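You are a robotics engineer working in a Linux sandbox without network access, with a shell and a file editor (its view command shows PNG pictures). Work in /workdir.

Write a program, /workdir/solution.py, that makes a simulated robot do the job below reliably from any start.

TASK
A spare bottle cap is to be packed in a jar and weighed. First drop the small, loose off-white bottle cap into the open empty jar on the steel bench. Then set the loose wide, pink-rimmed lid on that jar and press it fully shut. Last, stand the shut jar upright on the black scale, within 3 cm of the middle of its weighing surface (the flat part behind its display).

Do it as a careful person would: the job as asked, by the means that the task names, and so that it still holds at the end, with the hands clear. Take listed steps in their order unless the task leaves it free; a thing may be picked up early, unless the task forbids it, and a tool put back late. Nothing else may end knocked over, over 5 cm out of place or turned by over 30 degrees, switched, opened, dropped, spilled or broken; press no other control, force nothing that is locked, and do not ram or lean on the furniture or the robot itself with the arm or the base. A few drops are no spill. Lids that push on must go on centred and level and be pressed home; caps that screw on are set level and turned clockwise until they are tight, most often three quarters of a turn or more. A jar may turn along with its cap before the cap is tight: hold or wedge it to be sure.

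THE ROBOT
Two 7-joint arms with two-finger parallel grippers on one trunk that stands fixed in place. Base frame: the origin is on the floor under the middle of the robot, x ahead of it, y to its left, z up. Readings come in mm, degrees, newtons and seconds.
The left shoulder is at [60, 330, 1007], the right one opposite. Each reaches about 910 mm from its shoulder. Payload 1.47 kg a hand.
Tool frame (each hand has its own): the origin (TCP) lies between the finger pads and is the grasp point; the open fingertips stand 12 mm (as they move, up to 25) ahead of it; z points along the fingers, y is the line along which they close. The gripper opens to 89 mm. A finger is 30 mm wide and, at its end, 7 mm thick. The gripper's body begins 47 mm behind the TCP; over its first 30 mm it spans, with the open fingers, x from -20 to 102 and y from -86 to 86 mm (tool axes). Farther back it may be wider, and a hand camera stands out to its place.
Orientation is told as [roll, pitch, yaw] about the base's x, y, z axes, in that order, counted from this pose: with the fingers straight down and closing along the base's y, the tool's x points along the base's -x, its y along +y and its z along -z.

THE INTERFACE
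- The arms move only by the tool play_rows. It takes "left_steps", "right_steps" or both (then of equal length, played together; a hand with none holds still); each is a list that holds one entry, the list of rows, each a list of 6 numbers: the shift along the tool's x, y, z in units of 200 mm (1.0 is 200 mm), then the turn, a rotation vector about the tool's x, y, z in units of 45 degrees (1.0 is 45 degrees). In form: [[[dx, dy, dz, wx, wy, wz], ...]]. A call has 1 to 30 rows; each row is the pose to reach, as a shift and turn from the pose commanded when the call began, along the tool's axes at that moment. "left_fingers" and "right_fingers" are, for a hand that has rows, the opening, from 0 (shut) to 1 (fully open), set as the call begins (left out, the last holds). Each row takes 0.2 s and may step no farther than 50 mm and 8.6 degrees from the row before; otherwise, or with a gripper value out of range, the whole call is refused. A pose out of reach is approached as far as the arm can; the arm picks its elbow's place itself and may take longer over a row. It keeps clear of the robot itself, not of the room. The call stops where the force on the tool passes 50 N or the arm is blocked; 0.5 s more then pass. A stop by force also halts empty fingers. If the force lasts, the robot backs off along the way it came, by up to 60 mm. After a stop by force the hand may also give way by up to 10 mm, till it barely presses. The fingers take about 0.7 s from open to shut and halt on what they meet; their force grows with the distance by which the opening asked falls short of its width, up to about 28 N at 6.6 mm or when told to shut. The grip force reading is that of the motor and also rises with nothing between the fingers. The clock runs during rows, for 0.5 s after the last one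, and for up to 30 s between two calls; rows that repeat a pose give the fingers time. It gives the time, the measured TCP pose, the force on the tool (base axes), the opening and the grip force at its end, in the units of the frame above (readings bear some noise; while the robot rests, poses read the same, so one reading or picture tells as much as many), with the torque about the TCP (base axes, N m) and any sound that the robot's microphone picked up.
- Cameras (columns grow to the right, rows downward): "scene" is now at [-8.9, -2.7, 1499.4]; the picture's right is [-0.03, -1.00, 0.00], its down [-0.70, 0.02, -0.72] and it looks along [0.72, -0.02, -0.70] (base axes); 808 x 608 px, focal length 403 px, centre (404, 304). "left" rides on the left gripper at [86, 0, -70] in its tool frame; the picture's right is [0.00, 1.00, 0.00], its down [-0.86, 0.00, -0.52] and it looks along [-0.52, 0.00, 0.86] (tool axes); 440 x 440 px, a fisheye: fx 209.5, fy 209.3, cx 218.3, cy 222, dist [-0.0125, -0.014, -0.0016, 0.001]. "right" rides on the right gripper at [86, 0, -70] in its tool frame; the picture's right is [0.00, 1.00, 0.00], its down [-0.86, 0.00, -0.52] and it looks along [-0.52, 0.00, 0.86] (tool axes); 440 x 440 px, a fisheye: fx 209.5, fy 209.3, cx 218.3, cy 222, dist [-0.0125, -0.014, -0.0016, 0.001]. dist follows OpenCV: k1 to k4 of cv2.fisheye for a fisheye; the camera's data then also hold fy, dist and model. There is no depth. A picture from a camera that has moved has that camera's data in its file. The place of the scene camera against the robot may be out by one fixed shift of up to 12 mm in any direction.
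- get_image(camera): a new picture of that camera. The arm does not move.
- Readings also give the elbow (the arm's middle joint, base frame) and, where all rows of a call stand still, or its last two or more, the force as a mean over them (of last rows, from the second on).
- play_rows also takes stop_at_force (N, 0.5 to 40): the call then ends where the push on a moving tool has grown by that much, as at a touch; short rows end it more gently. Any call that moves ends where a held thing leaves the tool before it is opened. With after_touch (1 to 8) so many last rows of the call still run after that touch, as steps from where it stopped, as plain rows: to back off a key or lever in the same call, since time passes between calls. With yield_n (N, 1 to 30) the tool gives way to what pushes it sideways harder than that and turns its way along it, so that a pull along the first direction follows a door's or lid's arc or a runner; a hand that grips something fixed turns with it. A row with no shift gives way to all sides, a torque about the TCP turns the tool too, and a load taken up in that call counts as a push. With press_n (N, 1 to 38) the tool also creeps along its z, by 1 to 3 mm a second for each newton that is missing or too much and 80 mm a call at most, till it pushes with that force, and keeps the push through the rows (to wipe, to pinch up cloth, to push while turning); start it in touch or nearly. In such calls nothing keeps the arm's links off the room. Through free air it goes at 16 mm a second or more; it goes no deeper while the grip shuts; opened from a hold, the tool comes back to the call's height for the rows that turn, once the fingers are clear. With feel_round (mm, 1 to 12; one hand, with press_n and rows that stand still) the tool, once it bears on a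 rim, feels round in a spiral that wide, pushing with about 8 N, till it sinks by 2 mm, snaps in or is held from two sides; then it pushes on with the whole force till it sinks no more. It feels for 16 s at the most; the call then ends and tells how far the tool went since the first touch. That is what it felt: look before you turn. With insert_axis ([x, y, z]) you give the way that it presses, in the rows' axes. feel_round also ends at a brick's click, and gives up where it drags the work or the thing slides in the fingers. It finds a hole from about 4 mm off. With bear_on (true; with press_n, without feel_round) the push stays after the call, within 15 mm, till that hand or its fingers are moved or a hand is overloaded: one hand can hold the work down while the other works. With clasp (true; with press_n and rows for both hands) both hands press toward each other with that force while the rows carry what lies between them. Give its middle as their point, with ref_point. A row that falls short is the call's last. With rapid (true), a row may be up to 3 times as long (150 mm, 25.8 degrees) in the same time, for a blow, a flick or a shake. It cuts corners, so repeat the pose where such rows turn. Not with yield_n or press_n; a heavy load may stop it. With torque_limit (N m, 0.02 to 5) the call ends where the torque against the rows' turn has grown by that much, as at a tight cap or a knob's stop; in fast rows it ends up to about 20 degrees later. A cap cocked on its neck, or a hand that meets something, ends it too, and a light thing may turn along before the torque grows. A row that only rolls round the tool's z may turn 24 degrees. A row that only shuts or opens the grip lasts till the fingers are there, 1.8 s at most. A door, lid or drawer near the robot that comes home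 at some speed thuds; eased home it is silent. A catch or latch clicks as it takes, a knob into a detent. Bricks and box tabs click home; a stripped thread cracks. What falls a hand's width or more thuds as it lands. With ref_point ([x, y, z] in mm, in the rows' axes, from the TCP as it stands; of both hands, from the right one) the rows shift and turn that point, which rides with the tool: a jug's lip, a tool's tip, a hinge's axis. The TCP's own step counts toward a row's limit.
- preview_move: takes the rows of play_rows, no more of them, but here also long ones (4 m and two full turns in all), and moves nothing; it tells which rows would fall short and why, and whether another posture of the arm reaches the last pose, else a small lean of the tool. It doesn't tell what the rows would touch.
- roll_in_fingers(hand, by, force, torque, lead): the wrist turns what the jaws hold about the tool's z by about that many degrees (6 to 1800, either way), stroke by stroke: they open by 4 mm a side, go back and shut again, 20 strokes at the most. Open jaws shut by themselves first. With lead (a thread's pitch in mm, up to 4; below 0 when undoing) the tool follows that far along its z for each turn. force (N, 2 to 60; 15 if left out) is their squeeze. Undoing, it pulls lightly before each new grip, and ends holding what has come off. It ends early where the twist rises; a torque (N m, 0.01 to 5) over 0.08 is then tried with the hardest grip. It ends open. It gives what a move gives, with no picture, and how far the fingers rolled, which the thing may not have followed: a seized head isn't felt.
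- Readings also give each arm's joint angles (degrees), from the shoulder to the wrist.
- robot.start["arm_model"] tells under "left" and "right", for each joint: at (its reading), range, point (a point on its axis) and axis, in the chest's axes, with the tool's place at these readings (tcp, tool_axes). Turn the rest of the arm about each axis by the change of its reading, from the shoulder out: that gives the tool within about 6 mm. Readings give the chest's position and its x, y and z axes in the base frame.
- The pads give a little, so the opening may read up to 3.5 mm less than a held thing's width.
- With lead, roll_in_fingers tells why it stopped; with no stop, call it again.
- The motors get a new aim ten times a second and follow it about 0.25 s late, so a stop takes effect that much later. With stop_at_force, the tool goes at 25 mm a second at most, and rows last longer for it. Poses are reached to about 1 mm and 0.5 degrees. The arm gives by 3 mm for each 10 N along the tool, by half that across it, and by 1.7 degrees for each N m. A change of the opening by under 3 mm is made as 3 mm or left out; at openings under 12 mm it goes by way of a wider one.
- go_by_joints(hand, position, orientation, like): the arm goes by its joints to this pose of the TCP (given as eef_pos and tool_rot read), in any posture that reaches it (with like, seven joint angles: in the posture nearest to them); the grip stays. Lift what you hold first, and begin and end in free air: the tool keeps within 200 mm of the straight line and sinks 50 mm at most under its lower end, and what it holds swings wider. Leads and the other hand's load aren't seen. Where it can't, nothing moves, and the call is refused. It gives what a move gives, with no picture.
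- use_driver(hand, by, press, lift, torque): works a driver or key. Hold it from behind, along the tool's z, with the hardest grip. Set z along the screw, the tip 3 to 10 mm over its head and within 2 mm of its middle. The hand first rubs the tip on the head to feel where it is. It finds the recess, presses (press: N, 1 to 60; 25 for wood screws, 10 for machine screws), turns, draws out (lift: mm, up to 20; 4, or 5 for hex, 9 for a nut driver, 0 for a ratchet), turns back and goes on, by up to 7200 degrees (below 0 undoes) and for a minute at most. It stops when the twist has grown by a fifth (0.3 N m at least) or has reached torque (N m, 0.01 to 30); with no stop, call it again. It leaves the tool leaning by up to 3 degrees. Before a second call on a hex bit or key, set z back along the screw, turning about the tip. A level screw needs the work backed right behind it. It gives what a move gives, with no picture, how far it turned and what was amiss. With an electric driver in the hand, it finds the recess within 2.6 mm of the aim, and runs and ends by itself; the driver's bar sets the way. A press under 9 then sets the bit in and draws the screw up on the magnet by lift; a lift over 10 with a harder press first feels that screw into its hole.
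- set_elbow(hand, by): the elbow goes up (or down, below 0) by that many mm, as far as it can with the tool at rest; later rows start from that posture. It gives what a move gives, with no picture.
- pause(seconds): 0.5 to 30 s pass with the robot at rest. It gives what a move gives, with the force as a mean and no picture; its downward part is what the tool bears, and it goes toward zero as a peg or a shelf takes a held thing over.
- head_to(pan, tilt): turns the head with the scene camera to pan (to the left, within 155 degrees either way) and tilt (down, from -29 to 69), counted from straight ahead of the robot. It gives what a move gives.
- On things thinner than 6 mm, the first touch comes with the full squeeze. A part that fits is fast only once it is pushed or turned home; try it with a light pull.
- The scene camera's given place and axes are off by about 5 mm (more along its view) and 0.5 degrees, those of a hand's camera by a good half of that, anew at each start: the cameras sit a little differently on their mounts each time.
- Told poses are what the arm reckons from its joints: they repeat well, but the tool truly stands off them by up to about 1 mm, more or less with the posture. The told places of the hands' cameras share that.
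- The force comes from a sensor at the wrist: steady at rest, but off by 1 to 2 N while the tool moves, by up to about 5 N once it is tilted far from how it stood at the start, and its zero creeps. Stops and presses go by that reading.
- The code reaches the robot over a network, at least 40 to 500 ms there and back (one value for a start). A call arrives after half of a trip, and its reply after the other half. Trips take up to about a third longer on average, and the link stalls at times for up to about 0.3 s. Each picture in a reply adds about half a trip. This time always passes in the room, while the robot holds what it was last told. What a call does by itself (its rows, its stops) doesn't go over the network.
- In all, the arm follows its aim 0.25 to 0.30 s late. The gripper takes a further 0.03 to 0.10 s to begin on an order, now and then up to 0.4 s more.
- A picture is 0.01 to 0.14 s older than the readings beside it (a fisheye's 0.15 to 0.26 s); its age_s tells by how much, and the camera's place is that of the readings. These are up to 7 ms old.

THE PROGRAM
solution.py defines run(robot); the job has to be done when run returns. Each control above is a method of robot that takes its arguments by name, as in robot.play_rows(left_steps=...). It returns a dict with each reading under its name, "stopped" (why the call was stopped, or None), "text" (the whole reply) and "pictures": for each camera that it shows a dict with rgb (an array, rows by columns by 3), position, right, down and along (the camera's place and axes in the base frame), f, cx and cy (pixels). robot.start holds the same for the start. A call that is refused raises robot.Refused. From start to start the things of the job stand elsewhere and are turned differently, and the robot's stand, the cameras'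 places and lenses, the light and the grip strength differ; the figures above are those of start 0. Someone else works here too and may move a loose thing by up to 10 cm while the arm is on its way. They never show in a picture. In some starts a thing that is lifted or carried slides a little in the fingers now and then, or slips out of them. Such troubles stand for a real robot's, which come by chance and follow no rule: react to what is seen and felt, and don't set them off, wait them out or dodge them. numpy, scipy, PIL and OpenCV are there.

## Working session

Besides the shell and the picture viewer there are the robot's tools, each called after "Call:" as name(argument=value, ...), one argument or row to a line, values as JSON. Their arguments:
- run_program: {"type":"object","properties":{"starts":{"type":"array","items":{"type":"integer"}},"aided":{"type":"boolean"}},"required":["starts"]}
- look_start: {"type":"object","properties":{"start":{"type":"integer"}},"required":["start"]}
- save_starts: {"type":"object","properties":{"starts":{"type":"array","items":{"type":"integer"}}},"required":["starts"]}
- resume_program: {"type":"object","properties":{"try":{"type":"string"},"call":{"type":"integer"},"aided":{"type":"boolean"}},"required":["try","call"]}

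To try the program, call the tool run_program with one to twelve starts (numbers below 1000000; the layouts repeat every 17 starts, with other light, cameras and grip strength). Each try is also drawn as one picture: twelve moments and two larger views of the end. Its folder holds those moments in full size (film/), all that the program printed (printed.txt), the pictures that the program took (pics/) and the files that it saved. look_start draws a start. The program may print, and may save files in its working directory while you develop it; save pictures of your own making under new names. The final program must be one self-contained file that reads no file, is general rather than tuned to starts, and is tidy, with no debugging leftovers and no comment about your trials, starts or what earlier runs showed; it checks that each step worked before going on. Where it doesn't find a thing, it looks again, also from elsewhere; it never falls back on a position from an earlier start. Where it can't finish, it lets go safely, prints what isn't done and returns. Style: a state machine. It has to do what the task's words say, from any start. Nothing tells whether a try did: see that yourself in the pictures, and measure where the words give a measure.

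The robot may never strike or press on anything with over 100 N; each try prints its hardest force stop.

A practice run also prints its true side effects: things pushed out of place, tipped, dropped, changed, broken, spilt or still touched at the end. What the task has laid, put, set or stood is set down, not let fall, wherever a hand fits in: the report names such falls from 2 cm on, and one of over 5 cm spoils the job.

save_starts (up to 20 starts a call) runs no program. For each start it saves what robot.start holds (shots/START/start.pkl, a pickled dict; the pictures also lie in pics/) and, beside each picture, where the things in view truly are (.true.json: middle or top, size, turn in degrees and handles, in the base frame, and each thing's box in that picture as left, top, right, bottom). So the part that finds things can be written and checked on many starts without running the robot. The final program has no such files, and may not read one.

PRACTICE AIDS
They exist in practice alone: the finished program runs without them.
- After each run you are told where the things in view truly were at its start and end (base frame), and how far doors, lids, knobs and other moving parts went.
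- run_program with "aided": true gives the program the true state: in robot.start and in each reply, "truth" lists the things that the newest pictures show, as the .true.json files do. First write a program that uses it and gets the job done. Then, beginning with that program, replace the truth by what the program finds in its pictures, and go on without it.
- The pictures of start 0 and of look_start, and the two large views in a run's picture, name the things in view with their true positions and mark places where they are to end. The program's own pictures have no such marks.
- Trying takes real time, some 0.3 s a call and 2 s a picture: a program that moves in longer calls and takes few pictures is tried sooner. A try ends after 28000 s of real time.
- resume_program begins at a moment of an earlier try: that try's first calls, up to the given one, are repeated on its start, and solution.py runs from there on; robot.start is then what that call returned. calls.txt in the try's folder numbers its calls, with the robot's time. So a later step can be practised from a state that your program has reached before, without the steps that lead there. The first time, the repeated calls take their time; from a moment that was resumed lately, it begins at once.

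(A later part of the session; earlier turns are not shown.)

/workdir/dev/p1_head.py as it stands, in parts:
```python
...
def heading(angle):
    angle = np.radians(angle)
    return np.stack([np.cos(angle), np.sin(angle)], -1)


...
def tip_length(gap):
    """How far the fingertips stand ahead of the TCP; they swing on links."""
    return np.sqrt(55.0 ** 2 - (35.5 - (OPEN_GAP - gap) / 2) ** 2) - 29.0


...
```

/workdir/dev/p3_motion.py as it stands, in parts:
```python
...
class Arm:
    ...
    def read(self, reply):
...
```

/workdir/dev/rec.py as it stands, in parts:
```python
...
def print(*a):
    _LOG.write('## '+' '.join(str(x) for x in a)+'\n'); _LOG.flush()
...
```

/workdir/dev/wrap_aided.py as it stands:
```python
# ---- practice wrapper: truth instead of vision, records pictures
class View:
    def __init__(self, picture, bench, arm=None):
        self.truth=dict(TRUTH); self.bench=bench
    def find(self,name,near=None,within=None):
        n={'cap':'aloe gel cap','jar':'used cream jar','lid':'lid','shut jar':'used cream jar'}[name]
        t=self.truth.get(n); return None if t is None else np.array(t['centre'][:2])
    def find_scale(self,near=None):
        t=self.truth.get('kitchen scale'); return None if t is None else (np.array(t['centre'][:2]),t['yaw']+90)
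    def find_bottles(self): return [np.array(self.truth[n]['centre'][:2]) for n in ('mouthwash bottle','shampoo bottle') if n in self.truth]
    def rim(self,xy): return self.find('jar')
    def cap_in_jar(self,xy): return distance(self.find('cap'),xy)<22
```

Call:
run_program(
  starts=[0,7],
  aided=true,
)

```text
start 0: the program ran to its end; ended at 120 s after 89 calls; force stops 0; side effects: none; picture: runs/009_start0/film.png
truly, at the start (base frame, mm): aloe gel cap middle [570.0, -252.0, 889.0], turned 180.0 degrees; used cream jar middle [547.0, -4.0, 905.0], turned -95.0 degrees; kitchen scale pan top [666.0, 148.0, 898.0], turned -90.0 degrees; lid middle [638.0, -362.0, 1081.0], turned -85.0 degrees; aloe gel flip lid middle [570.0, -252.0, 902.0], turned to -0.0 degrees (shut 0.0, open 150.0); mouthwash bottle middle [638.0, -362.0, 986.0], turned -85.0 degrees; lid middle [580.0, -152.0, 885.0], turned 180.0 degrees; kitchen scale tare button middle [562.0, 93.0, 899.0], slid to -0.0 (shut 0.0, open 2.0); shampoo bottle flip lid middle [770.0, -272.0, 1080.0], turned to -0.0 degrees (shut 0.0, open 150.0); kitchen scale middle [648.0, 148.0, 889.0], turned -90.0 degrees; shampoo bottle middle [770.0, -272.0, 977.0], turned 180.0 degrees
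truly, at the end (base frame, mm): used cream jar middle [666.0, 148.0, 923.0], turned -77.0 degrees; kitchen scale pan top [666.0, 148.0, 898.0], turned -90.0 degrees; lid middle [638.0, -362.0, 1081.0], turned -85.0 degrees; mouthwash bottle middle [638.0, -362.0, 986.0], turned -85.0 degrees; stacking box middle [678.0, 518.0, 970.0], turned -90.0 degrees
truly, parts that move: aloe gel flip lid turns from 0 (shut) to 150 (open) degrees: -0 at the start, -0 to -0 on the way, -0 at the end; kitchen scale tare button slides from 0 (shut) to 2 (open) mm: -0 at the start, -0 to -0 on the way, -0 at the end; shampoo bottle flip lid turns from 0 (shut) to 150 (open) degrees: -0 at the start, -0 to -0 on the way, -0 at the end; right bench drawer slides from 0 (shut) to 360 (open) mm: 0 at the start, 0 to 0 on the way, 0 at the end; middle bench drawer slides from 0 (shut) to 360 (open) mm: 0 at the start, 0 to 0 on the way, 0 at the end

start 7: the program crashed; ended at 10 s after 6 calls; force stops 0; side effects: none; picture: runs/009_start7/film.png
truly, at the start (base frame, mm): aloe gel cap middle [663.0, -160.0, 889.0], turned 180.0 degrees; used cream jar middle [676.0, 37.0, 905.0], turned -80.0 degrees; kitchen scale pan top [759.0, 240.0, 898.0], turned -90.0 degrees; aloe gel flip lid middle [663.0, -160.0, 902.0], turned to -0.0 degrees (shut 0.0, open 150.0); lid middle [731.0, -270.0, 1081.0], turned -85.0 degrees; lid middle [673.0, -60.0, 885.0], turned 180.0 degrees; mouthwash bottle middle [731.0, -270.0, 986.0], turned -85.0 degrees; kitchen scale tare button middle [655.0, 185.0, 899.0], slid to -0.0 (shut 0.0, open 2.0)
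truly, at the end (base frame, mm): aloe gel cap middle [663.0, -160.0, 889.0], turned 180.0 degrees; used cream jar middle [676.0, 37.0, 905.0], turned -80.0 degrees; kitchen scale pan top [759.0, 240.0, 898.0], turned -90.0 degrees; aloe gel flip lid middle [663.0, -160.0, 902.0], turned to -0.0 degrees (shut 0.0, open 150.0); lid middle [731.0, -270.0, 1081.0], turned -85.0 degrees; lid middle [673.0, -60.0, 885.0], turned 180.0 degrees; mouthwash bottle middle [731.0, -270.0, 986.0], turned -85.0 degrees; kitchen scale tare button middle [655.0, 185.0, 899.0], slid to -0.0 (shut 0.0, open 2.0)
truly, parts that move: aloe gel flip lid turns from 0 (shut) to 150 (open) degrees: -0 at the start, -0 to -0 on the way, -0 at the end; kitchen scale tare button slides from 0 (shut) to 2 (open) mm: -0 at the start, -0 to -0 on the way, -0 at the end
Traceback (most recent call last):
  File "solution.py", line 455, in run
    def run(robot): _run(_Spy(robot))
                    ~~~~^^^^^^^^^^^^^
  File "solution.py", line 418, in run
    guard(cap); guard(lid)
    ~~~~~^^^^^
  File "solution.py", line 365, in guard
    try: return f()
                ~^^
  File "solution.py", line 373, in cap
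    v,p,A=over(R,'cap',lean,v,60,'cap_high')
          ~~~~^^^^^^^^^^^^^^^^^^^^^^^^^^^^^^
  File "solution.py", line 360, in over
    go(a,at(p,B+25)-A[:,2]*0+[0,0,0]+np.r_[-20*heading(a.bearing(p)),90],A,v,B+105,gap=gap); v=named(tag,a)
    ~~^^^^^^^^^^^^^^^^^^^^^^^^^^^^^^^^^^^^^^^^^^^^^^^^^^^^^^^^^^^^^^^^^^^^^^^^^^^^^^^^^^^^^
  File "solution.py", line 356, in go
    a.follow(plan_route(a,goal,axes,cruise,a.outline(a.gap,a.load),obst(v,skip)),step=20 if a.load else 30,gap=gap)
                                                                   ~~~~^^^^^^^^
  File "solution.py", line 346, in obst
    sc=v.find_scale(); o.append(Obstacle(sc[0],0,B+21,SCALE_HALF,sc[1]))
                                         ~~^^^
TypeError: 'NoneType' object is not subscriptable
```

```bash
cd /workdir; for d in $(ls -d runs/* | tail -2); do echo == $d; grep -E "^##|STOP.*(left|blocked|50)|trouble" $d/log.txt | cut -c1-160 ; tail -1 $d/log.txt; done
```

```text
== runs/009_start0
## bench 877.5910723774101
## tap [ 0.3   0.61 44.6 ]
## top 53.6337951952986
## press 12 52.733795195298626 [0.6 0.  1. ] snap
## top 52.83379519529865
80 guard/jar/lower/play t108.8 l [666.0, 147.9, 945.4] [0.1, -0.2, 8.1] F[0.0, 0.0, 0.8] g71.6 STOP stopped in row 13 (left hand): the force on the tool changed
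## set at 18.201838982411573
89 named/survey_end/pic PIC scene jar[666, 148, 923]t0
== runs/009_start7
6 named/gate/pic PIC right cap[663, -160, 889]t0 lid[673, -60, 885]t0 jar[676, 37, 905]t0
```

```bash
cd /workdir; sed -i 's/\*\* 2) - 29.0/** 2) - 30.0/' dev/p1_head.py; python3 - <<'EOF'
s=open('/workdir/dev/wrap_aided.py').read()
s=s.replace("t=self.truth.get('kitchen scale'); return None if t is None else (np.array(t['centre'][:2]),t['yaw']+90)","t=self.truth.get('kitchen scale pan'); return (np.array(t['top'][:2])-18*heading(t['yaw']+90),t['yaw']+90)")
open('/workdir/dev/wrap_aided.py','w').write(s)
EOF
cat dev/p1_head.py dev/p3_motion.py dev/wrap_aided.py dev/collect.py dev/rec.py > solution.py
cat > dev/summ.py <<'EOF'
import sys,glob,re,pickle,numpy as np
def recs(d):
    out=[]
    try:
        with open(d+'/rec.pkl','rb') as f:
            while True: out.append(pickle.load(f))
    except (EOFError,FileNotFoundError): pass
    return out
if __name__=='__main__':
    for d in sorted(glob.glob(f'/workdir/runs/{sys.argv[1]}_start*'),key=lambda x:int(x.split('start')[1])):
        L=open(d+'/log.txt').read().split('\n')
        print(d.split('/')[-1],' | '.join(re.sub(r'(\.\d)\d+',r'\1',l[3:]) for l in L if l.startswith('##'))[:int(sys.argv[2]) if len(sys.argv)>2 else 700])
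EOF
```

```text
(no output)
```

Call:
run_program(
  starts=[7,18,19,20,21,22,23,25],
  aided=true,
)

```text
start 7: the program ran to its end; ended at 138 s after 88 calls; force stops 0; side effects: none; picture: runs/010_start7/film.png
truly, at the start (base frame, mm): aloe gel cap middle [663.0, -160.0, 889.0], turned 180.0 degrees; used cream jar middle [676.0, 37.0, 905.0], turned -80.0 degrees; kitchen scale pan top [759.0, 240.0, 898.0], turned -90.0 degrees; aloe gel flip lid middle [663.0, -160.0, 902.0], turned to -0.0 degrees (shut 0.0, open 150.0); lid middle [731.0, -270.0, 1081.0], turned -85.0 degrees; lid middle [673.0, -60.0, 885.0], turned 180.0 degrees; mouthwash bottle middle [731.0, -270.0, 986.0], turned -85.0 degrees; kitchen scale tare button middle [655.0, 185.0, 899.0], slid to -0.0 (shut 0.0, open 2.0)
truly, at the end (base frame, mm): used cream jar middle [759.0, 240.0, 923.0], turned -62.0 degrees; kitchen scale pan top [759.0, 240.0, 898.0], turned -90.0 degrees; lid middle [731.0, -270.0, 1081.0], turned -85.0 degrees
truly, parts that move: aloe gel flip lid turns from 0 (shut) to 150 (open) degrees: -0 at the start, -0 to -0 on the way, -0 at the end; kitchen scale tare button slides from 0 (shut) to 2 (open) mm: -0 at the start, -0 to -0 on the way, -0 at the end; right bench drawer slides from 0 (shut) to 360 (open) mm: 0 at the start, 0 to 0 on the way, 0 at the end; shampoo bottle flip lid turns from 0 (shut) to 150 (open) degrees: -0 at the start, -0 to -0 on the way, -0 at the end; middle bench drawer slides from 0 (shut) to 360 (open) mm: 0 at the start, 0 to 0 on the way, 0 at the end; left bench drawer slides from 0 (shut) to 360 (open) mm: 0 at the start, 0 to 0 on the way, 0 at the end

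start 18: the program ran to its end; ended at 190 s after 150 calls; force stops 0; side effects: none; picture: runs/010_start18/film.png
truly, at the start (base frame, mm): aloe gel cap middle [570.0, -260.0, 889.0], turned 180.0 degrees; used cream jar middle [585.0, -23.0, 905.0], turned -134.0 degrees; kitchen scale pan top [666.0, 140.0, 898.0], turned -90.0 degrees; kitchen scale tare button middle [562.0, 85.0, 899.0], slid to -0.0 (shut 0.0, open 2.0); aloe gel flip lid middle [570.0, -260.0, 902.0], turned to -0.0 degrees (shut 0.0, open 150.0); lid middle [638.0, -370.0, 1081.0], turned -85.0 degrees; lid middle [580.0, -160.0, 885.0], turned 180.0 degrees; kitchen scale middle [648.0, 140.0, 889.0], turned -90.0 degrees; mouthwash bottle middle [638.0, -370.0, 986.0], turned -85.0 degrees; shampoo bottle flip lid middle [770.0, -280.0, 1080.0], turned to -0.0 degrees (shut 0.0, open 150.0)
truly, at the end (base frame, mm): used cream jar middle [667.0, 139.0, 923.0], turned -118.0 degrees; kitchen scale pan top [666.0, 140.0, 898.0], turned -90.0 degrees; lid middle [638.0, -370.0, 1081.0], turned -85.0 degrees; mouthwash bottle middle [638.0, -370.0, 986.0], turned -85.0 degrees; stacking box middle [678.0, 510.0, 970.0], turned -90.0 degrees
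truly, parts that move: kitchen scale tare button slides from 0 (shut) to 2 (open) mm: -0 at the start, -0 to -0 on the way, -0 at the end; aloe gel flip lid turns from 0 (shut) to 150 (open) degrees: -0 at the start, -0 to -0 on the way, -0 at the end; shampoo bottle flip lid turns from 0 (shut) to 150 (open) degrees: -0 at the start, -0 to -0 on the way, -0 at the end; right bench drawer slides from 0 (shut) to 360 (open) mm: 0 at the start, 0 to 0 on the way, 0 at the end; middle bench drawer slides from 0 (shut) to 360 (open) mm: 0 at the start, 0 to 0 on the way, 0 at the end

start 19: the program ran to its end; ended at 111 s after 91 calls; force stops 0; side effects: none; picture: runs/010_start19/film.png
truly, at the start (base frame, mm): aloe gel cap middle [570.0, -289.0, 889.0], turned 180.0 degrees; used cream jar middle [618.0, -31.0, 905.0], turned -109.0 degrees; kitchen scale pan top [666.0, 111.0, 898.0], turned -90.0 degrees; kitchen scale tare button middle [562.0, 56.0, 899.0], slid to -0.0 (shut 0.0, open 2.0); kitchen scale middle [648.0, 111.0, 889.0], turned -90.0 degrees; lid middle [638.0, -399.0, 1081.0], turned -85.0 degrees; aloe gel flip lid middle [570.0, -289.0, 902.0], turned to -0.0 degrees (shut 0.0, open 150.0); lid middle [580.0, -189.0, 885.0], turned 180.0 degrees; mouthwash bottle middle [638.0, -399.0, 986.0], turned -85.0 degrees
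truly, at the end (base frame, mm): used cream jar middle [665.0, 110.0, 923.0], turned -93.0 degrees; kitchen scale pan top [666.0, 111.0, 898.0], turned -90.0 degrees; lid middle [638.0, -399.0, 1081.0], turned -85.0 degrees; mouthwash bottle middle [638.0, -399.0, 986.0], turned -85.0 degrees; stacking box middle [678.0, 481.0, 970.0], turned -90.0 degrees
truly, parts that move: kitchen scale tare button slides from 0 (shut) to 2 (open) mm: -0 at the start, -0 to -0 on the way, -0 at the end; aloe gel flip lid turns from 0 (shut) to 150 (open) degrees: -0 at the start, -0 to -0 on the way, -0 at the end; shampoo bottle flip lid turns from 0 (shut) to 150 (open) degrees: -0 at the start, -0 to -0 on the way, -0 at the end; right bench drawer slides from 0 (shut) to 360 (open) mm: 0 at the start, 0 to 0 on the way, 0 at the end; middle bench drawer slides from 0 (shut) to 360 (open) mm: 0 at the start, 0 to 0 on the way, 0 at the end

start 20: the program ran to its end; ended at 159 s after 108 calls; force stops 0; side effects: none; picture: runs/010_start20/film.png
truly, at the start (base frame, mm): aloe gel cap middle [620.0, -221.0, 889.0], turned 180.0 degrees; used cream jar middle [631.0, 42.0, 905.0], turned 175.0 degrees; kitchen scale pan top [716.0, 179.0, 898.0], turned -90.0 degrees; kitchen scale tare button middle [612.0, 124.0, 899.0], slid to -0.0 (shut 0.0, open 2.0); lid middle [688.0, -331.0, 1081.0], turned -85.0 degrees; aloe gel flip lid middle [620.0, -221.0, 902.0], turned to -0.0 degrees (shut 0.0, open 150.0); lid middle [630.0, -121.0, 885.0], turned 180.0 degrees; mouthwash bottle middle [688.0, -331.0, 986.0], turned -85.0 degrees; kitchen scale middle [698.0, 179.0, 889.0], turned -90.0 degrees
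truly, at the end (base frame, mm): used cream jar middle [716.0, 179.0, 923.0], turned -172.0 degrees; kitchen scale pan top [716.0, 179.0, 898.0], turned -90.0 degrees; lid middle [688.0, -331.0, 1081.0], turned -85.0 degrees; mouthwash bottle middle [688.0, -331.0, 986.0], turned -85.0 degrees
truly, parts that move: kitchen scale tare button slides from 0 (shut) to 2 (open) mm: -0 at the start, -0 to -0 on the way, -0 at the end; aloe gel flip lid turns from 0 (shut) to 150 (open) degrees: -0 at the start, -0 to -0 on the way, -0 at the end; shampoo bottle flip lid turns from 0 (shut) to 150 (open) degrees: -0 at the start, -0 to -0 on the way, -0 at the end; right bench drawer slides from 0 (shut) to 360 (open) mm: 0 at the start, 0 to 0 on the way, 0 at the end; middle bench drawer slides from 0 (shut) to 360 (open) mm: 0 at the start, 0 to 0 on the way, 0 at the end

start 21: the program ran to its end; ended at 157 s after 90 calls; force stops 0; side effects: none; picture: runs/010_start21/film.png
truly, at the start (base frame, mm): aloe gel cap middle [570.0, -299.0, 889.0], turned 180.0 degrees; used cream jar middle [622.0, -97.0, 905.0], turned 53.0 degrees; kitchen scale pan top [666.0, 101.0, 898.0], turned -90.0 degrees; lid middle [638.0, -409.0, 1081.0], turned -85.0 degrees; aloe gel flip lid middle [570.0, -299.0, 902.0], turned to -0.0 degrees (shut 0.0, open 150.0); lid middle [580.0, -199.0, 885.0], turned 180.0 degrees; mouthwash bottle middle [638.0, -409.0, 986.0], turned -85.0 degrees; kitchen scale tare button middle [562.0, 46.0, 899.0], slid to -0.0 (shut 0.0, open 2.0); shampoo bottle flip lid middle [770.0, -319.0, 1080.0], turned to -0.0 degrees (shut 0.0, open 150.0); shampoo bottle middle [770.0, -319.0, 977.0], turned 180.0 degrees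; kitchen scale middle [648.0, 101.0, 889.0], turned -90.0 degrees; right bench drawer middle [666.0, -257.0, 770.0], slid to 0.0 (shut 0.0, open 360.0)
truly, at the end (base frame, mm): used cream jar middle [666.0, 100.0, 923.0], turned 71.0 degrees; kitchen scale pan top [666.0, 101.0, 898.0], turned -90.0 degrees; lid middle [638.0, -409.0, 1081.0], turned -85.0 degrees; mouthwash bottle middle [638.0, -409.0, 986.0], turned -85.0 degrees; stacking box middle [678.0, 471.0, 970.0], turned -90.0 degrees
truly, parts that move: aloe gel flip lid turns from 0 (shut) to 150 (open) degrees: -0 at the start, -0 to -0 on the way, -0 at the end; kitchen scale tare button slides from 0 (shut) to 2 (open) mm: -0 at the start, -0 to -0 on the way, -0 at the end; shampoo bottle flip lid turns from 0 (shut) to 150 (open) degrees: -0 at the start, -0 to -0 on the way, -0 at the end; right bench drawer slides from 0 (shut) to 360 (open) mm: 0 at the start, 0 to 0 on the way, 0 at the end; middle bench drawer slides from 0 (shut) to 360 (open) mm: 0 at the start, 0 to 0 on the way, 0 at the end

start 22: the program ran to its end; ended at 131 s after 89 calls; force stops 0; side effects: none; picture: runs/010_start22/film.png
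truly, at the start (base frame, mm): aloe gel cap middle [570.0, -321.0, 889.0], turned 180.0 degrees; used cream jar middle [616.0, -78.0, 905.0], turned 116.0 degrees; kitchen scale pan top [666.0, 79.0, 898.0], turned -90.0 degrees; kitchen scale tare button middle [562.0, 24.0, 899.0], slid to -0.0 (shut 0.0, open 2.0); kitchen scale middle [648.0, 79.0, 889.0], turned -90.0 degrees; lid middle [638.0, -431.0, 1081.0], turned -85.0 degrees; lid middle [580.0, -221.0, 885.0], turned 180.0 degrees; aloe gel flip lid middle [570.0, -321.0, 902.0], turned to -0.0 degrees (shut 0.0, open 150.0)
truly, at the end (base frame, mm): used cream jar middle [666.0, 79.0, 923.0], turned 129.0 degrees; kitchen scale pan top [666.0, 79.0, 898.0], turned -90.0 degrees; lid middle [638.0, -431.0, 1081.0], turned -85.0 degrees; mouthwash bottle middle [638.0, -431.0, 986.0], turned -85.0 degrees; stacking box middle [678.0, 449.0, 970.0], turned -90.0 degrees
truly, parts that move: kitchen scale tare button slides from 0 (shut) to 2 (open) mm: -0 at the start, -0 to -0 on the way, -0 at the end; aloe gel flip lid turns from 0 (shut) to 150 (open) degrees: -0 at the start, -0 to -0 on the way, -0 at the end; shampoo bottle flip lid turns from 0 (shut) to 150 (open) degrees: -0 at the start, -0 to -0 on the way, -0 at the end; right bench drawer slides from 0 (shut) to 360 (open) mm: 0 at the start, 0 to 0 on the way, 0 at the end; middle bench drawer slides from 0 (shut) to 360 (open) mm: 0 at the start, 0 to 0 on the way, 0 at the end

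start 23: the program ran to its end; ended at 129 s after 90 calls; force stops 0; side effects: none; picture: runs/010_start23/film.png
truly, at the start (base frame, mm): aloe gel cap middle [620.0, -243.0, 889.0], turned 180.0 degrees; used cream jar middle [591.0, -49.0, 905.0], turned 127.0 degrees; kitchen scale pan top [716.0, 157.0, 898.0], turned -90.0 degrees; kitchen scale tare button middle [612.0, 102.0, 899.0], slid to -0.0 (shut 0.0, open 2.0); lid middle [688.0, -353.0, 1081.0], turned -85.0 degrees; aloe gel flip lid middle [620.0, -243.0, 902.0], turned to -0.0 degrees (shut 0.0, open 150.0)
truly, at the end (base frame, mm): used cream jar middle [717.0, 157.0, 923.0], turned 147.0 degrees; kitchen scale pan top [716.0, 157.0, 898.0], turned -90.0 degrees; lid middle [688.0, -353.0, 1081.0], turned -85.0 degrees; mouthwash bottle middle [688.0, -353.0, 986.0], turned -85.0 degrees
truly, parts that move: kitchen scale tare button slides from 0 (shut) to 2 (open) mm: -0 at the start, -0 to -0 on the way, -0 at the end; aloe gel flip lid turns from 0 (shut) to 150 (open) degrees: -0 at the start, -0 to -0 on the way, -0 at the end; shampoo bottle flip lid turns from 0 (shut) to 150 (open) degrees: -0 at the start, -0 to -0 on the way, -0 at the end; right bench drawer slides from 0 (shut) to 360 (open) mm: 0 at the start, 0 to 0 on the way, 0 at the end; middle bench drawer slides from 0 (shut) to 360 (open) mm: 0 at the start, 0 to 0 on the way, 0 at the end

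start 25: the program ran to its end; ended at 115 s after 90 calls; force stops 0; side effects: none; picture: runs/010_start25/film.png
truly, at the start (base frame, mm): aloe gel cap middle [570.0, -295.0, 889.0], turned 180.0 degrees; used cream jar middle [583.0, -52.0, 905.0], turned 33.0 degrees; kitchen scale pan top [666.0, 105.0, 898.0], turned -90.0 degrees; kitchen scale tare button middle [562.0, 50.0, 899.0], slid to -0.0 (shut 0.0, open 2.0); lid middle [638.0, -405.0, 1081.0], turned -85.0 degrees; mouthwash bottle middle [638.0, -405.0, 986.0], turned -85.0 degrees
truly, at the end (base frame, mm): used cream jar middle [667.0, 106.0, 923.0], turned 49.0 degrees; kitchen scale pan top [666.0, 105.0, 898.0], turned -90.0 degrees; lid middle [638.0, -405.0, 1081.0], turned -85.0 degrees; mouthwash bottle middle [638.0, -405.0, 986.0], turned -85.0 degrees; stacking box middle [678.0, 475.0, 970.0], turned -90.0 degrees
truly, parts that move: kitchen scale tare button slides from 0 (shut) to 2 (open) mm: -0 at the start, -0 to -0 on the way, -0 at the end; aloe gel flip lid turns from 0 (shut) to 150 (open) degrees: -0 at the start, -0 to -0 on the way, -0 at the end; shampoo bottle flip lid turns from 0 (shut) to 150 (open) degrees: -0 at the start, -0 to -0 on the way, -0 at the end; right bench drawer slides from 0 (shut) to 360 (open) mm: 0 at the start, 0 to 0 on the way, 0 at the end; middle bench drawer slides from 0 (shut) to 360 (open) mm: 0 at the start, 0 to 0 on the way, 0 at the end
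```

```bash
cd /workdir; python3 dev/summ.py 010
```

```text
010_start7 bench 880.4 | tap [-0.1 -0.0 44.5] | top 54.2 | press 12 53.0 [0.4 0.7 0.8] snap | top 53.0 | set at 17.7
010_start18 bench 880.4 | tap [ 2.8e-01 -2.0e-02  4.8e+01] | tap [ 1.1 -0.2 48.9 ] | tap [ 0.3  0.5 48.9 ] | tap [-0.3  0.7 49.  ] | tap [-1.3e+00 -3.0e-02  4.8e+01] | tap [-0.6 -1.2 49.0] | tap [ 0.5 -1.1 48.9 ] | tap [ 1.7  0.3 49.  ] | tap [ 1.7  1.1 48.8 ] | tap [ 1.0  2.1 48.9 ] | tap [-0.9  2.3 48.9 ] | tap [-1.1  1.2 48.9 ] | tap [-1.8 -0.2 49.1 ] | tap [-1.6 -1.3 48.8 ] | tap [-0.6 -1.3 48.8 ] | tap [ 0.6 -2.0 48.9 ] | tap [ 1.8 -0.8 48.9 ] | top 57.9 | press 12 57.8 [ 0.1 -0.6  2. ]  | press 18 52.4 [-0.4 -0.4  2.6] snap | top 52.7 | set at 17.8
010_start19 bench 880.2 | tap [-0.5  0.2 44.4 ] | top 53.6 | press 12 52.6 [0.3 0.  0.3] snap | top 52.8 | set at 27.2
010_start20 bench 880.4 | tap [-0.4 -0.0 49.2] | tap [ 1.5  0.2 48.9] | tap [ 0.6  1.3 49.0] | tap [-0.6  1.2 49.  ] | tap [-0.6 -0.2 49.3] | tap [-0.3 -0.6 44.8 ] | top 53.8 | press 12 52.8 [ 0.3 -0.4  0.2] snap | top 52.5 | set at 18.2
010_start21 bench 880.4 | tap [ 0.4  0.3 44.5 ] | top 53.9 | press 12 52.6 [0.1 0.1 1.6] snap | top 52.6 | set at 17.6
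010_start22 bench 880.3 | tap [ 0.2  0.2 45.8 ] | top 53.7 | press 12 52.7 [-0.1  0.1  0.4] snap | top 52.5 | set at 17.8
010_start23 bench 881.0 | tap [ 0.5 -0.4  44.3 ] | top 53.9 | press 12 52.5 [-0.2  0.2  0.9] snap | top 52.5 | set at 18.0
010_start25 bench 880.2 | tap [ 0.0 -0.1 44.4 ] | top 53.9 | press 12 52.8 [0.1 0.1 0.7] snap | top 52.6 | set at 18.1
```

```bash
cd /workdir && ls -la . dev runs shots | head -100 && cat dev/p1_head.py
```

```text
.:
total 56
drwxr-xr-x  8 agent agent  4096 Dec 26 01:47 .
drwxr-xr-x 22 root  root   4096 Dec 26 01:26 ..
drwxr-xr-x  2 agent agent  4096 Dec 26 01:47 __pycache__
drwxr-xr-x  2 agent agent  4096 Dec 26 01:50 dev
drwxr-xr-x  2 agent agent  4096 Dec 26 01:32 pics
drwxr-xr-x 24 agent agent  4096 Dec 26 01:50 runs
drwxr-xr-x 19 agent agent  4096 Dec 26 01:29 shots
-rw-r--r--  1 agent agent 21568 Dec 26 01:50 solution.py
drwxr-xr-x  3 agent agent  4096 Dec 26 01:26 start0

dev:
total 52
drwxr-xr-x 2 agent agent 4096 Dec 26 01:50 .
drwxr-xr-x 8 agent agent 4096 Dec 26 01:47 ..
-rw-r--r-- 1 agent agent 3058 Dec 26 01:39 base.py
-rw-r--r-- 1 agent agent 5507 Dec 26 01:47 collect.py
-rw-r--r-- 1 agent agent  667 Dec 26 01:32 mont.py
-rw-r--r-- 1 agent agent 3583 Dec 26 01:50 p1_head.py
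-rw-r--r-- 1 agent agent 9780 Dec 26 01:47 p3_motion.py
-rw-r--r-- 1 agent agent 1879 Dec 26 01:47 rec.py
-rw-r--r-- 1 agent agent  565 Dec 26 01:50 summ.py
-rw-r--r-- 1 agent agent  819 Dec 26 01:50 wrap_aided.py

runs:
total 96
drwxr-xr-x 24 agent agent 4096 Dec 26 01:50 .
drwxr-xr-x  8 agent agent 4096 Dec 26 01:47 ..
drwxr-xr-x  4 agent agent 4096 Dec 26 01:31 002_start0
drwxr-xr-x  4 agent agent 4096 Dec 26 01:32 003_start0
drwxr-xr-x  4 agent agent 4096 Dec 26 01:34 004_start0
drwxr-xr-x  4 agent agent 4096 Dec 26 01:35 005_start0
drwxr-xr-x  4 agent agent 4096 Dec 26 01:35 005_start1
drwxr-xr-x  4 agent agent 4096 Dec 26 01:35 005_start2
drwxr-xr-x  4 agent agent 4096 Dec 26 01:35 005_start4
drwxr-xr-x  4 agent agent 4096 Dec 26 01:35 005_start5
drwxr-xr-x  4 agent agent 4096 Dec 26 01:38 006_start1
drwxr-xr-x  4 agent agent 4096 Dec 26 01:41 007_start1
drwxr-xr-x  4 agent agent 4096 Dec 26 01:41 007_start2
drwxr-xr-x  4 agent agent 4096 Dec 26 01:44 008_start0
drwxr-xr-x  4 agent agent 4096 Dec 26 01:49 009_start0
drwxr-xr-x  4 agent agent 4096 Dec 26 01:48 009_start7
drwxr-xr-x  4 agent agent 4096 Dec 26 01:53 010_start18
drwxr-xr-x  4 agent agent 4096 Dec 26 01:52 010_start19
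drwxr-xr-x  4 agent agent 4096 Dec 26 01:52 010_start20
drwxr-xr-x  4 agent agent 4096 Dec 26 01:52 010_start21
drwxr-xr-x  4 agent agent 4096 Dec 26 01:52 010_start22
drwxr-xr-x  4 agent agent 4096 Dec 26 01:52 010_start23
drwxr-xr-x  4 agent agent 4096 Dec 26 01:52 010_start25
drwxr-xr-x  4 agent agent 4096 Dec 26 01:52 010_start7

shots:
total 76
drwxr-xr-x 19 agent agent 4096 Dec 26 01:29 .
drwxr-xr-x  8 agent agent 4096 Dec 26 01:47 ..
drwxr-xr-x  3 agent agent 4096 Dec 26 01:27 0
drwxr-xr-x  3 agent agent 4096 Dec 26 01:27 1
drwxr-xr-x  3 agent agent 4096 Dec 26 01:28 10
drwxr-xr-x  3 agent agent 4096 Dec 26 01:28 11
drwxr-xr-x  3 agent agent 4096 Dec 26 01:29 12
drwxr-xr-x  3 agent agent 4096 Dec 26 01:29 13
drwxr-xr-x  3 agent agent 4096 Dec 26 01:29 14
drwxr-xr-x  3 agent agent 4096 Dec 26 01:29 15
drwxr-xr-x  3 agent agent 4096 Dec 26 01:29 16
drwxr-xr-x  3 agent agent 4096 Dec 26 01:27 2
drwxr-xr-x  3 agent agent 4096 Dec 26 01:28 3
drwxr-xr-x  3 agent agent 4096 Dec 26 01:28 4
drwxr-xr-x  3 agent agent 4096 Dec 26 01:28 5
drwxr-xr-x  3 agent agent 4096 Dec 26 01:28 6
drwxr-xr-x  3 agent agent 4096 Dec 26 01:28 7
drwxr-xr-x  3 agent agent 4096 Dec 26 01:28 8
drwxr-xr-x  3 agent agent 4096 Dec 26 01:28 9
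"""Pack a bottle cap into a jar, press the lid on and stand the jar on the scale.

Lengths are in mm, angles in degrees, forces in N; places are in the base frame.
"""
from collections import Counter
from dataclasses import dataclass
from enum import Enum, auto

import cv2
import numpy as np
from scipy import ndimage, optimize
from scipy.spatial.transform import Rotation

# Sizes of the workplace and of the things on it.
BENCH_HEIGHT = 880.0            # nominal; the fingers feel the true height
BENCH_AREA = ((430.0, 900.0), (-520.0, 420.0))
CAP_RADIUS, CAP_HEIGHT = 15.5, 25.0
JAR_RADIUS, JAR_HEIGHT, SHUT_HEIGHT = 32.0, 49.0, 53.5
LID_RADIUS, LID_HEIGHT = 36.0, 9.5
LABEL_RADIUS, LABEL_HEIGHT = 22.3, 7.8      # the white disc on the lid
LID_SINK = 4.2                  # a centred lid slides this far over the rim
SCALE_HALF, SCALE_HEIGHT = (110.0, 85.0), 18.0
PAN_OFFSET = 18.0               # from the scale's middle, away from its display
BOTTLE_RADIUS, BOTTLE_HEIGHT = 40.0, 218.0
MOVED_BY = 135.0                # how far from its last place a thing is sought

# The robot.
OPEN_GAP = 88.8
SHOULDERS = {"left": np.array([60.0, 330.0, 1007.0]),
             "right": np.array([60.0, -330.0, 1007.0])}
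ARM_SPAN = 632.0                # shoulder to wrist, with the elbow still bent
FINGERS_DOWN = np.diag([-1.0, 1.0, -1.0])
UP = np.array([0.0, 0.0, 1.0])


class Trouble(Exception):
    """A step did not work as planned."""


def at(xy, z):
    return np.array([xy[0], xy[1], z], float)


def distance(a, b):
    """Distance of two places, seen from above."""
    return float(np.hypot(a[0] - b[0], a[1] - b[1]))


def heading(angle):
    angle = np.radians(angle)
    return np.stack([np.cos(angle), np.sin(angle)], -1)


def around(count):
    """Evenly spread directions in the plane."""
    return heading(np.arange(count) * 360.0 / count)


def turn(vector):
    return Rotation.from_rotvec(vector, degrees=True).as_matrix()


def turn_between(a, b):
    """The rotation vector, in the axes a, that takes them to the axes b."""
    return Rotation.from_matrix(a.T @ b).as_rotvec(degrees=True)


def tool_axes(yaw, lean=0.0):
    """The hand turned by yaw, its fingers leaning away from its camera."""
    return turn([0, 0, yaw]) @ turn([0, -lean, 0]) @ FINGERS_DOWN


def tip_length(gap):
    """How far the fingertips stand ahead of the TCP; they swing on links."""
    return np.sqrt(55.0 ** 2 - (35.5 - (OPEN_GAP - gap) / 2) ** 2) - 30.0


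def tip_depth(axes, gap):
    """How far the lowest corner of the fingertips lies under the TCP."""
    return -axes[2, 2] * tip_length(gap) + 15.0 * abs(axes[2, 0])


def grip_place(xy, tips, axes, gap, pinch=3.0):
    """The TCP with the tips at height `tips` and the pads, `pinch` up, over xy."""
    pads = axes[:2, 2] * (tip_length(gap) - pinch)
    return at(np.asarray(xy)[:2] - pads, tips + tip_depth(axes, gap))


def hand_boxes(gap):
    """The hand as boxes (x, y and z ranges) in the tool's frame."""
    tip, inner = tip_length(gap), gap / 2
    boxes = [((-38, 38), (-55, 55), (-150, -47)), ((60, 102), (-22, 22), (-130, -47)),
             ((-70, -38), (-22, 22), (-150, -95)), ((-55, 55), (-55, 55), (-260, -150))]
    for side in (-1, 1):
        for width, z in ((7, (tip - 10, tip)), (15, (tip - 55, tip - 10)), (42, (-90, -42))):
            boxes.append(((-15, 15), (side * inner, side * (inner + width)), z))
    return boxes


def box_points(box, spacing):
    ticks = [np.linspace(a, b, int(abs(b - a) // spacing) + 2) for a, b in box]
    return np.stack(np.meshgrid(*ticks), -1).reshape(-1, 3)
```

```bash
cd /workdir && cat dev/p3_motion.py
```

```text
# ---------------------------------------------------------------- moving

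@dataclass
class Load:
    """A round thing in the fingers; `foot` is its underside's middle in the tool's frame."""
    name: str
    radius: float
    foot: np.ndarray


@dataclass
class Obstacle:
    """An upright prism: a rectangle, or a point, widened by `radius`."""
    xy: np.ndarray
    radius: float
    top: float
    half: tuple = (0.0, 0.0)
    yaw: float = 0.0

    def gap_to(self, points):
        local = (points[..., :2] - self.xy) @ heading([self.yaw, self.yaw + 90]).T
        return np.linalg.norm(np.maximum(np.abs(local) - self.half, 0), axis=-1) - self.radius


class Arm:
    """One arm, moved in the base frame."""

    def __init__(self, robot, hand):
        self.robot, self.hand = robot, hand
        self.side = 1.0 if hand == "left" else -1.0
        self.load = None
        self.parked = False
        self.mount = np.zeros(6)    # the camera's shift and turn on its mount
        self.read(robot.start)
        self.aim, self.aim_axes = self.place, self.axes

    def read(self, reply):
        self.place = np.array(reply[self.hand + "_eef_pos"], float)
        angles = reply[self.hand + "_tool_rot"]
        self.axes = Rotation.from_euler("xyz", angles, degrees=True).as_matrix() @ FINGERS_DOWN
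        self.gap = float(reply[self.hand + "_finger_gap"])
        self.force = np.array(reply[self.hand + "_force"], float)
        self.stopped = reply.get("stopped")
        self.heard = str(reply.get("heard") or "")

    def bearing(self, xy):
        way = np.asarray(xy)[:2] - SHOULDERS[self.hand][:2]
        return np.degrees(np.arctan2(way[1], way[0]))

    def reaches(self, place, axes):
        flange = place - 247.0 * axes[:, 2] - SHOULDERS[self.hand]
        along = flange @ axes[:, 2]
        across = np.linalg.norm(flange - along * axes[:, 2])
        return np.hypot(along, across - 76.0) <= ARM_SPAN

    def outline(self, gap, load=None):
        """Points on the hand and on its load, in the tool's frame."""
        points = [box_points(box, 25.0) for box in hand_boxes(gap)]
        if load:
            ring = np.c_[around(16) * load.radius, np.zeros(16)]
            points.append(load.foot + ring @ self.axes)
        return np.vstack(points)

    def play(self, poses, gap=None, **options):
        """Send poses as rows. True if they were all played."""
        for first in range(0, len(poses), 30):
            chunk = poses[first:first + 30]
            rows = [np.r_[self.aim_axes.T @ (place - self.aim) / 200.0,
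                          turn_between(self.aim_axes, axes) / 45.0].tolist()
                    for place, axes in chunk]
            order = {self.hand + "_steps": [rows]}
            if gap is not None:
                order[self.hand + "_fingers"] = float(np.clip(gap / OPEN_GAP, 0, 1))
            self.read(self.robot.play_rows(**order, **options))
            self.parked = False
            # The commanded pose is not told: it lies between the last row and the reading.
            place, axes = chunk[-1]
            trust = 1.0 if self.stopped or np.linalg.norm(self.place - place) > 2.0 else 0.3
            self.aim = place + trust * (self.place - place)
            self.aim_axes = axes @ turn(trust * turn_between(axes, self.axes))
            if self.load and self.gap < 2 * self.load.radius - 9.0:
                name, self.load = self.load.name, None
                raise Trouble(f"the {name} slipped out of the fingers")
            if self.stopped:
                return False
        return True

    def rows_through(self, poses, step):
        """Evenly spaced poses from the commanded one through the given ones."""
        poses = [(self.aim, self.aim_axes)] + list(poses)
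        turns = [turn_between(a[1], b[1]) for a, b in zip(poses, poses[1:])]
        lengths = [max(np.linalg.norm(b[0] - a[0]) / step, np.linalg.norm(w) / 7.0, 1e-6)
                   for a, b, w in zip(poses, poses[1:], turns)]
        marks = np.r_[0, np.cumsum(lengths)]
        rows = []
        for mark in np.linspace(0, marks[-1], int(np.ceil(marks[-1])) + 1)[1:]:
            i = min(np.searchsorted(marks, mark), len(lengths)) - 1
            share = (mark - marks[i]) / lengths[i]
            rows.append((poses[i][0] + share * (poses[i + 1][0] - poses[i][0]),
                         poses[i][1] @ turn(share * turns[i])))
        return rows

    def follow(self, poses, step=30.0, gap=None):
        """Go through free air, and make sure that the hand arrived."""
        rows = self.rows_through(poses, step)
        played = self.play(rows + rows[-1:], gap)
        if not played or np.linalg.norm(self.place - poses[-1][0]) > 8.0:
            raise Trouble(f"the {self.hand} hand did not get where it was sent")

    def move(self, place, axes=None, step=20.0, gap=None):
        self.follow([(place, self.aim_axes if axes is None else axes)], step, gap)

    def rise(self, by, step=15.0):
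        self.move(self.aim + by * UP, step=step)

    def settle(self, place, axes, tolerance=0.4):
        """Move, then take out what the reading shows to be left over."""
        self.move(place, axes)
        for _ in range(2):
            if distance(self.place, place) <= tolerance:
                break
            self.aim, self.aim_axes = self.place, self.axes
            self.move(place, axes)

    def lower(self, z, force=3.0, step=2.0):
        """Go straight down to the height z. True if the hand met something first."""
        rows = self.rows_through([(at(self.aim, z), self.aim_axes)], step)
        return not self.play(rows, stop_at_force=force)

    def set_gap(self, gap):
        if gap > self.gap:
            self.load = None
        self.play([(self.aim, self.aim_axes)], gap)

    def grip(self, name, radius, foot, slack):
        """Shut the fingers on a thing and check its width."""
        self.set_gap(0.0)
        if abs(self.gap - 2 * radius) > slack:
            raise Trouble(f"the fingers did not close on the {name}")
        self.load = Load(name, radius, self.axes.T @ (foot - self.place))

    def foot(self):
        return self.place + self.axes @ self.load.foot

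    def gate(self, y):
        """A pose in front of the bench, above all that stands on it."""
        place = np.array([420.0, y, 1140.0])
        return place, tool_axes(self.bearing(place) + self.side * 30.0)

    def park(self):
        """Fold the arm beside the robot, out of the head camera's way."""
        if self.parked:
            return
        place, axes = np.array([330.0, self.side * 400.0, 1200.0]), tool_axes(self.side * 40.0)
        angles = Rotation.from_matrix(axes @ FINGERS_DOWN).as_euler("xyz", degrees=True)
        if self.place[2] < 1150.0 or self.place[0] > 400.0:
            self.move(place, axes, step=40.0)
        try:
            self.read(self.robot.go_by_joints(
                hand=self.hand, position=place.tolist(), orientation=angles.tolist(),
                like=[-14.0, -30.0, 0.0, 100.0, 0.0, 110.0, -150.0]))
            self.aim, self.aim_axes = self.place, self.axes
        except self.robot.Refused:
            self.move(place, axes, step=40.0)
        self.parked = True


def lowest_height(xy, axes, outline, obstacles, margin):
    """The lowest TCP height at xy that keeps the outline clear of the obstacles."""
    points = outline @ axes.T + at(xy, 0.0)
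    height = -np.inf
    for obstacle in obstacles:
        near = obstacle.gap_to(points) < margin
        if near.any():
            height = max(height, obstacle.top + min(margin, 8.0) - points[near, 2].min())
    return height


def room_at(place, axes, outline, obstacles):
    """Roughly how much room the outline has to its sides in this pose."""
    for margin in (35.0, 25.0, 17.0, 11.0, 6.0, 3.0):
        if lowest_height(place, axes, outline, obstacles, margin) <= place[2]:
            return margin
    return 0.0


def plan_route(arm, goal, goal_axes, cruise, outline, obstacles):
    """Poses to the goal that keep to the cruising height and climb only where they must."""
    start, start_axes = arm.aim, arm.aim_axes
    way = goal[:2] - start[:2]
    length = np.linalg.norm(way)
    whole_turn = turn_between(start_axes, goal_axes)
    shares = np.linspace(0, 1, int(max(length / 12.0, np.linalg.norm(whole_turn) / 10.0)) + 2)
    all_axes = [start_axes @ turn(share * whole_turn) for share in shares]
    behind = np.array([way[1], -way[0]]) / max(length, 1.0)
    behind *= 1.0 if behind[0] >= 0 else -1.0
    # A load is never taken round the front of things, where the bench ends.
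    bends = (0.0, 45.0, 80.0) if arm.load else (0.0, -60.0, -130.0)
    best = None
    for bend in bends if length > 40.0 else (0.0,):
        track = start[:2] + np.outer(shares, way) + np.outer(np.sin(np.pi * shares), bend * behind)
        needed = np.array([max(cruise, lowest_height(xy, axes, outline, obstacles, 12.0))
                           for xy, axes in zip(track, all_axes)])
        needed[0], needed[-1] = start[2], goal[2]
        # Beside a tall thing the way must not be asked to climb over it at its ends.
        run = np.r_[0, np.cumsum(np.linalg.norm(np.diff(track, axis=0), axis=1))]
        slope = 2.5 if arm.load else 0.7
        heights = (needed[None, :] - slope * np.abs(run[:, None] - run[None, :])).max(axis=1)
        poses = [(at(xy, z), axes) for xy, z, axes in zip(track, heights, all_axes)]
        if all(arm.reaches(*pose) for pose in poses[1:-1]):
            cost = run[-1] + 12.0 * np.mean(heights - cruise) + 2.0 * heights.max()
            if best is None or cost < best[0]:
                best = cost, poses
    if best is None:
        raise Trouble(f"the {arm.hand} hand has no free way")
    return best[1] + [(goal, goal_axes)]
```

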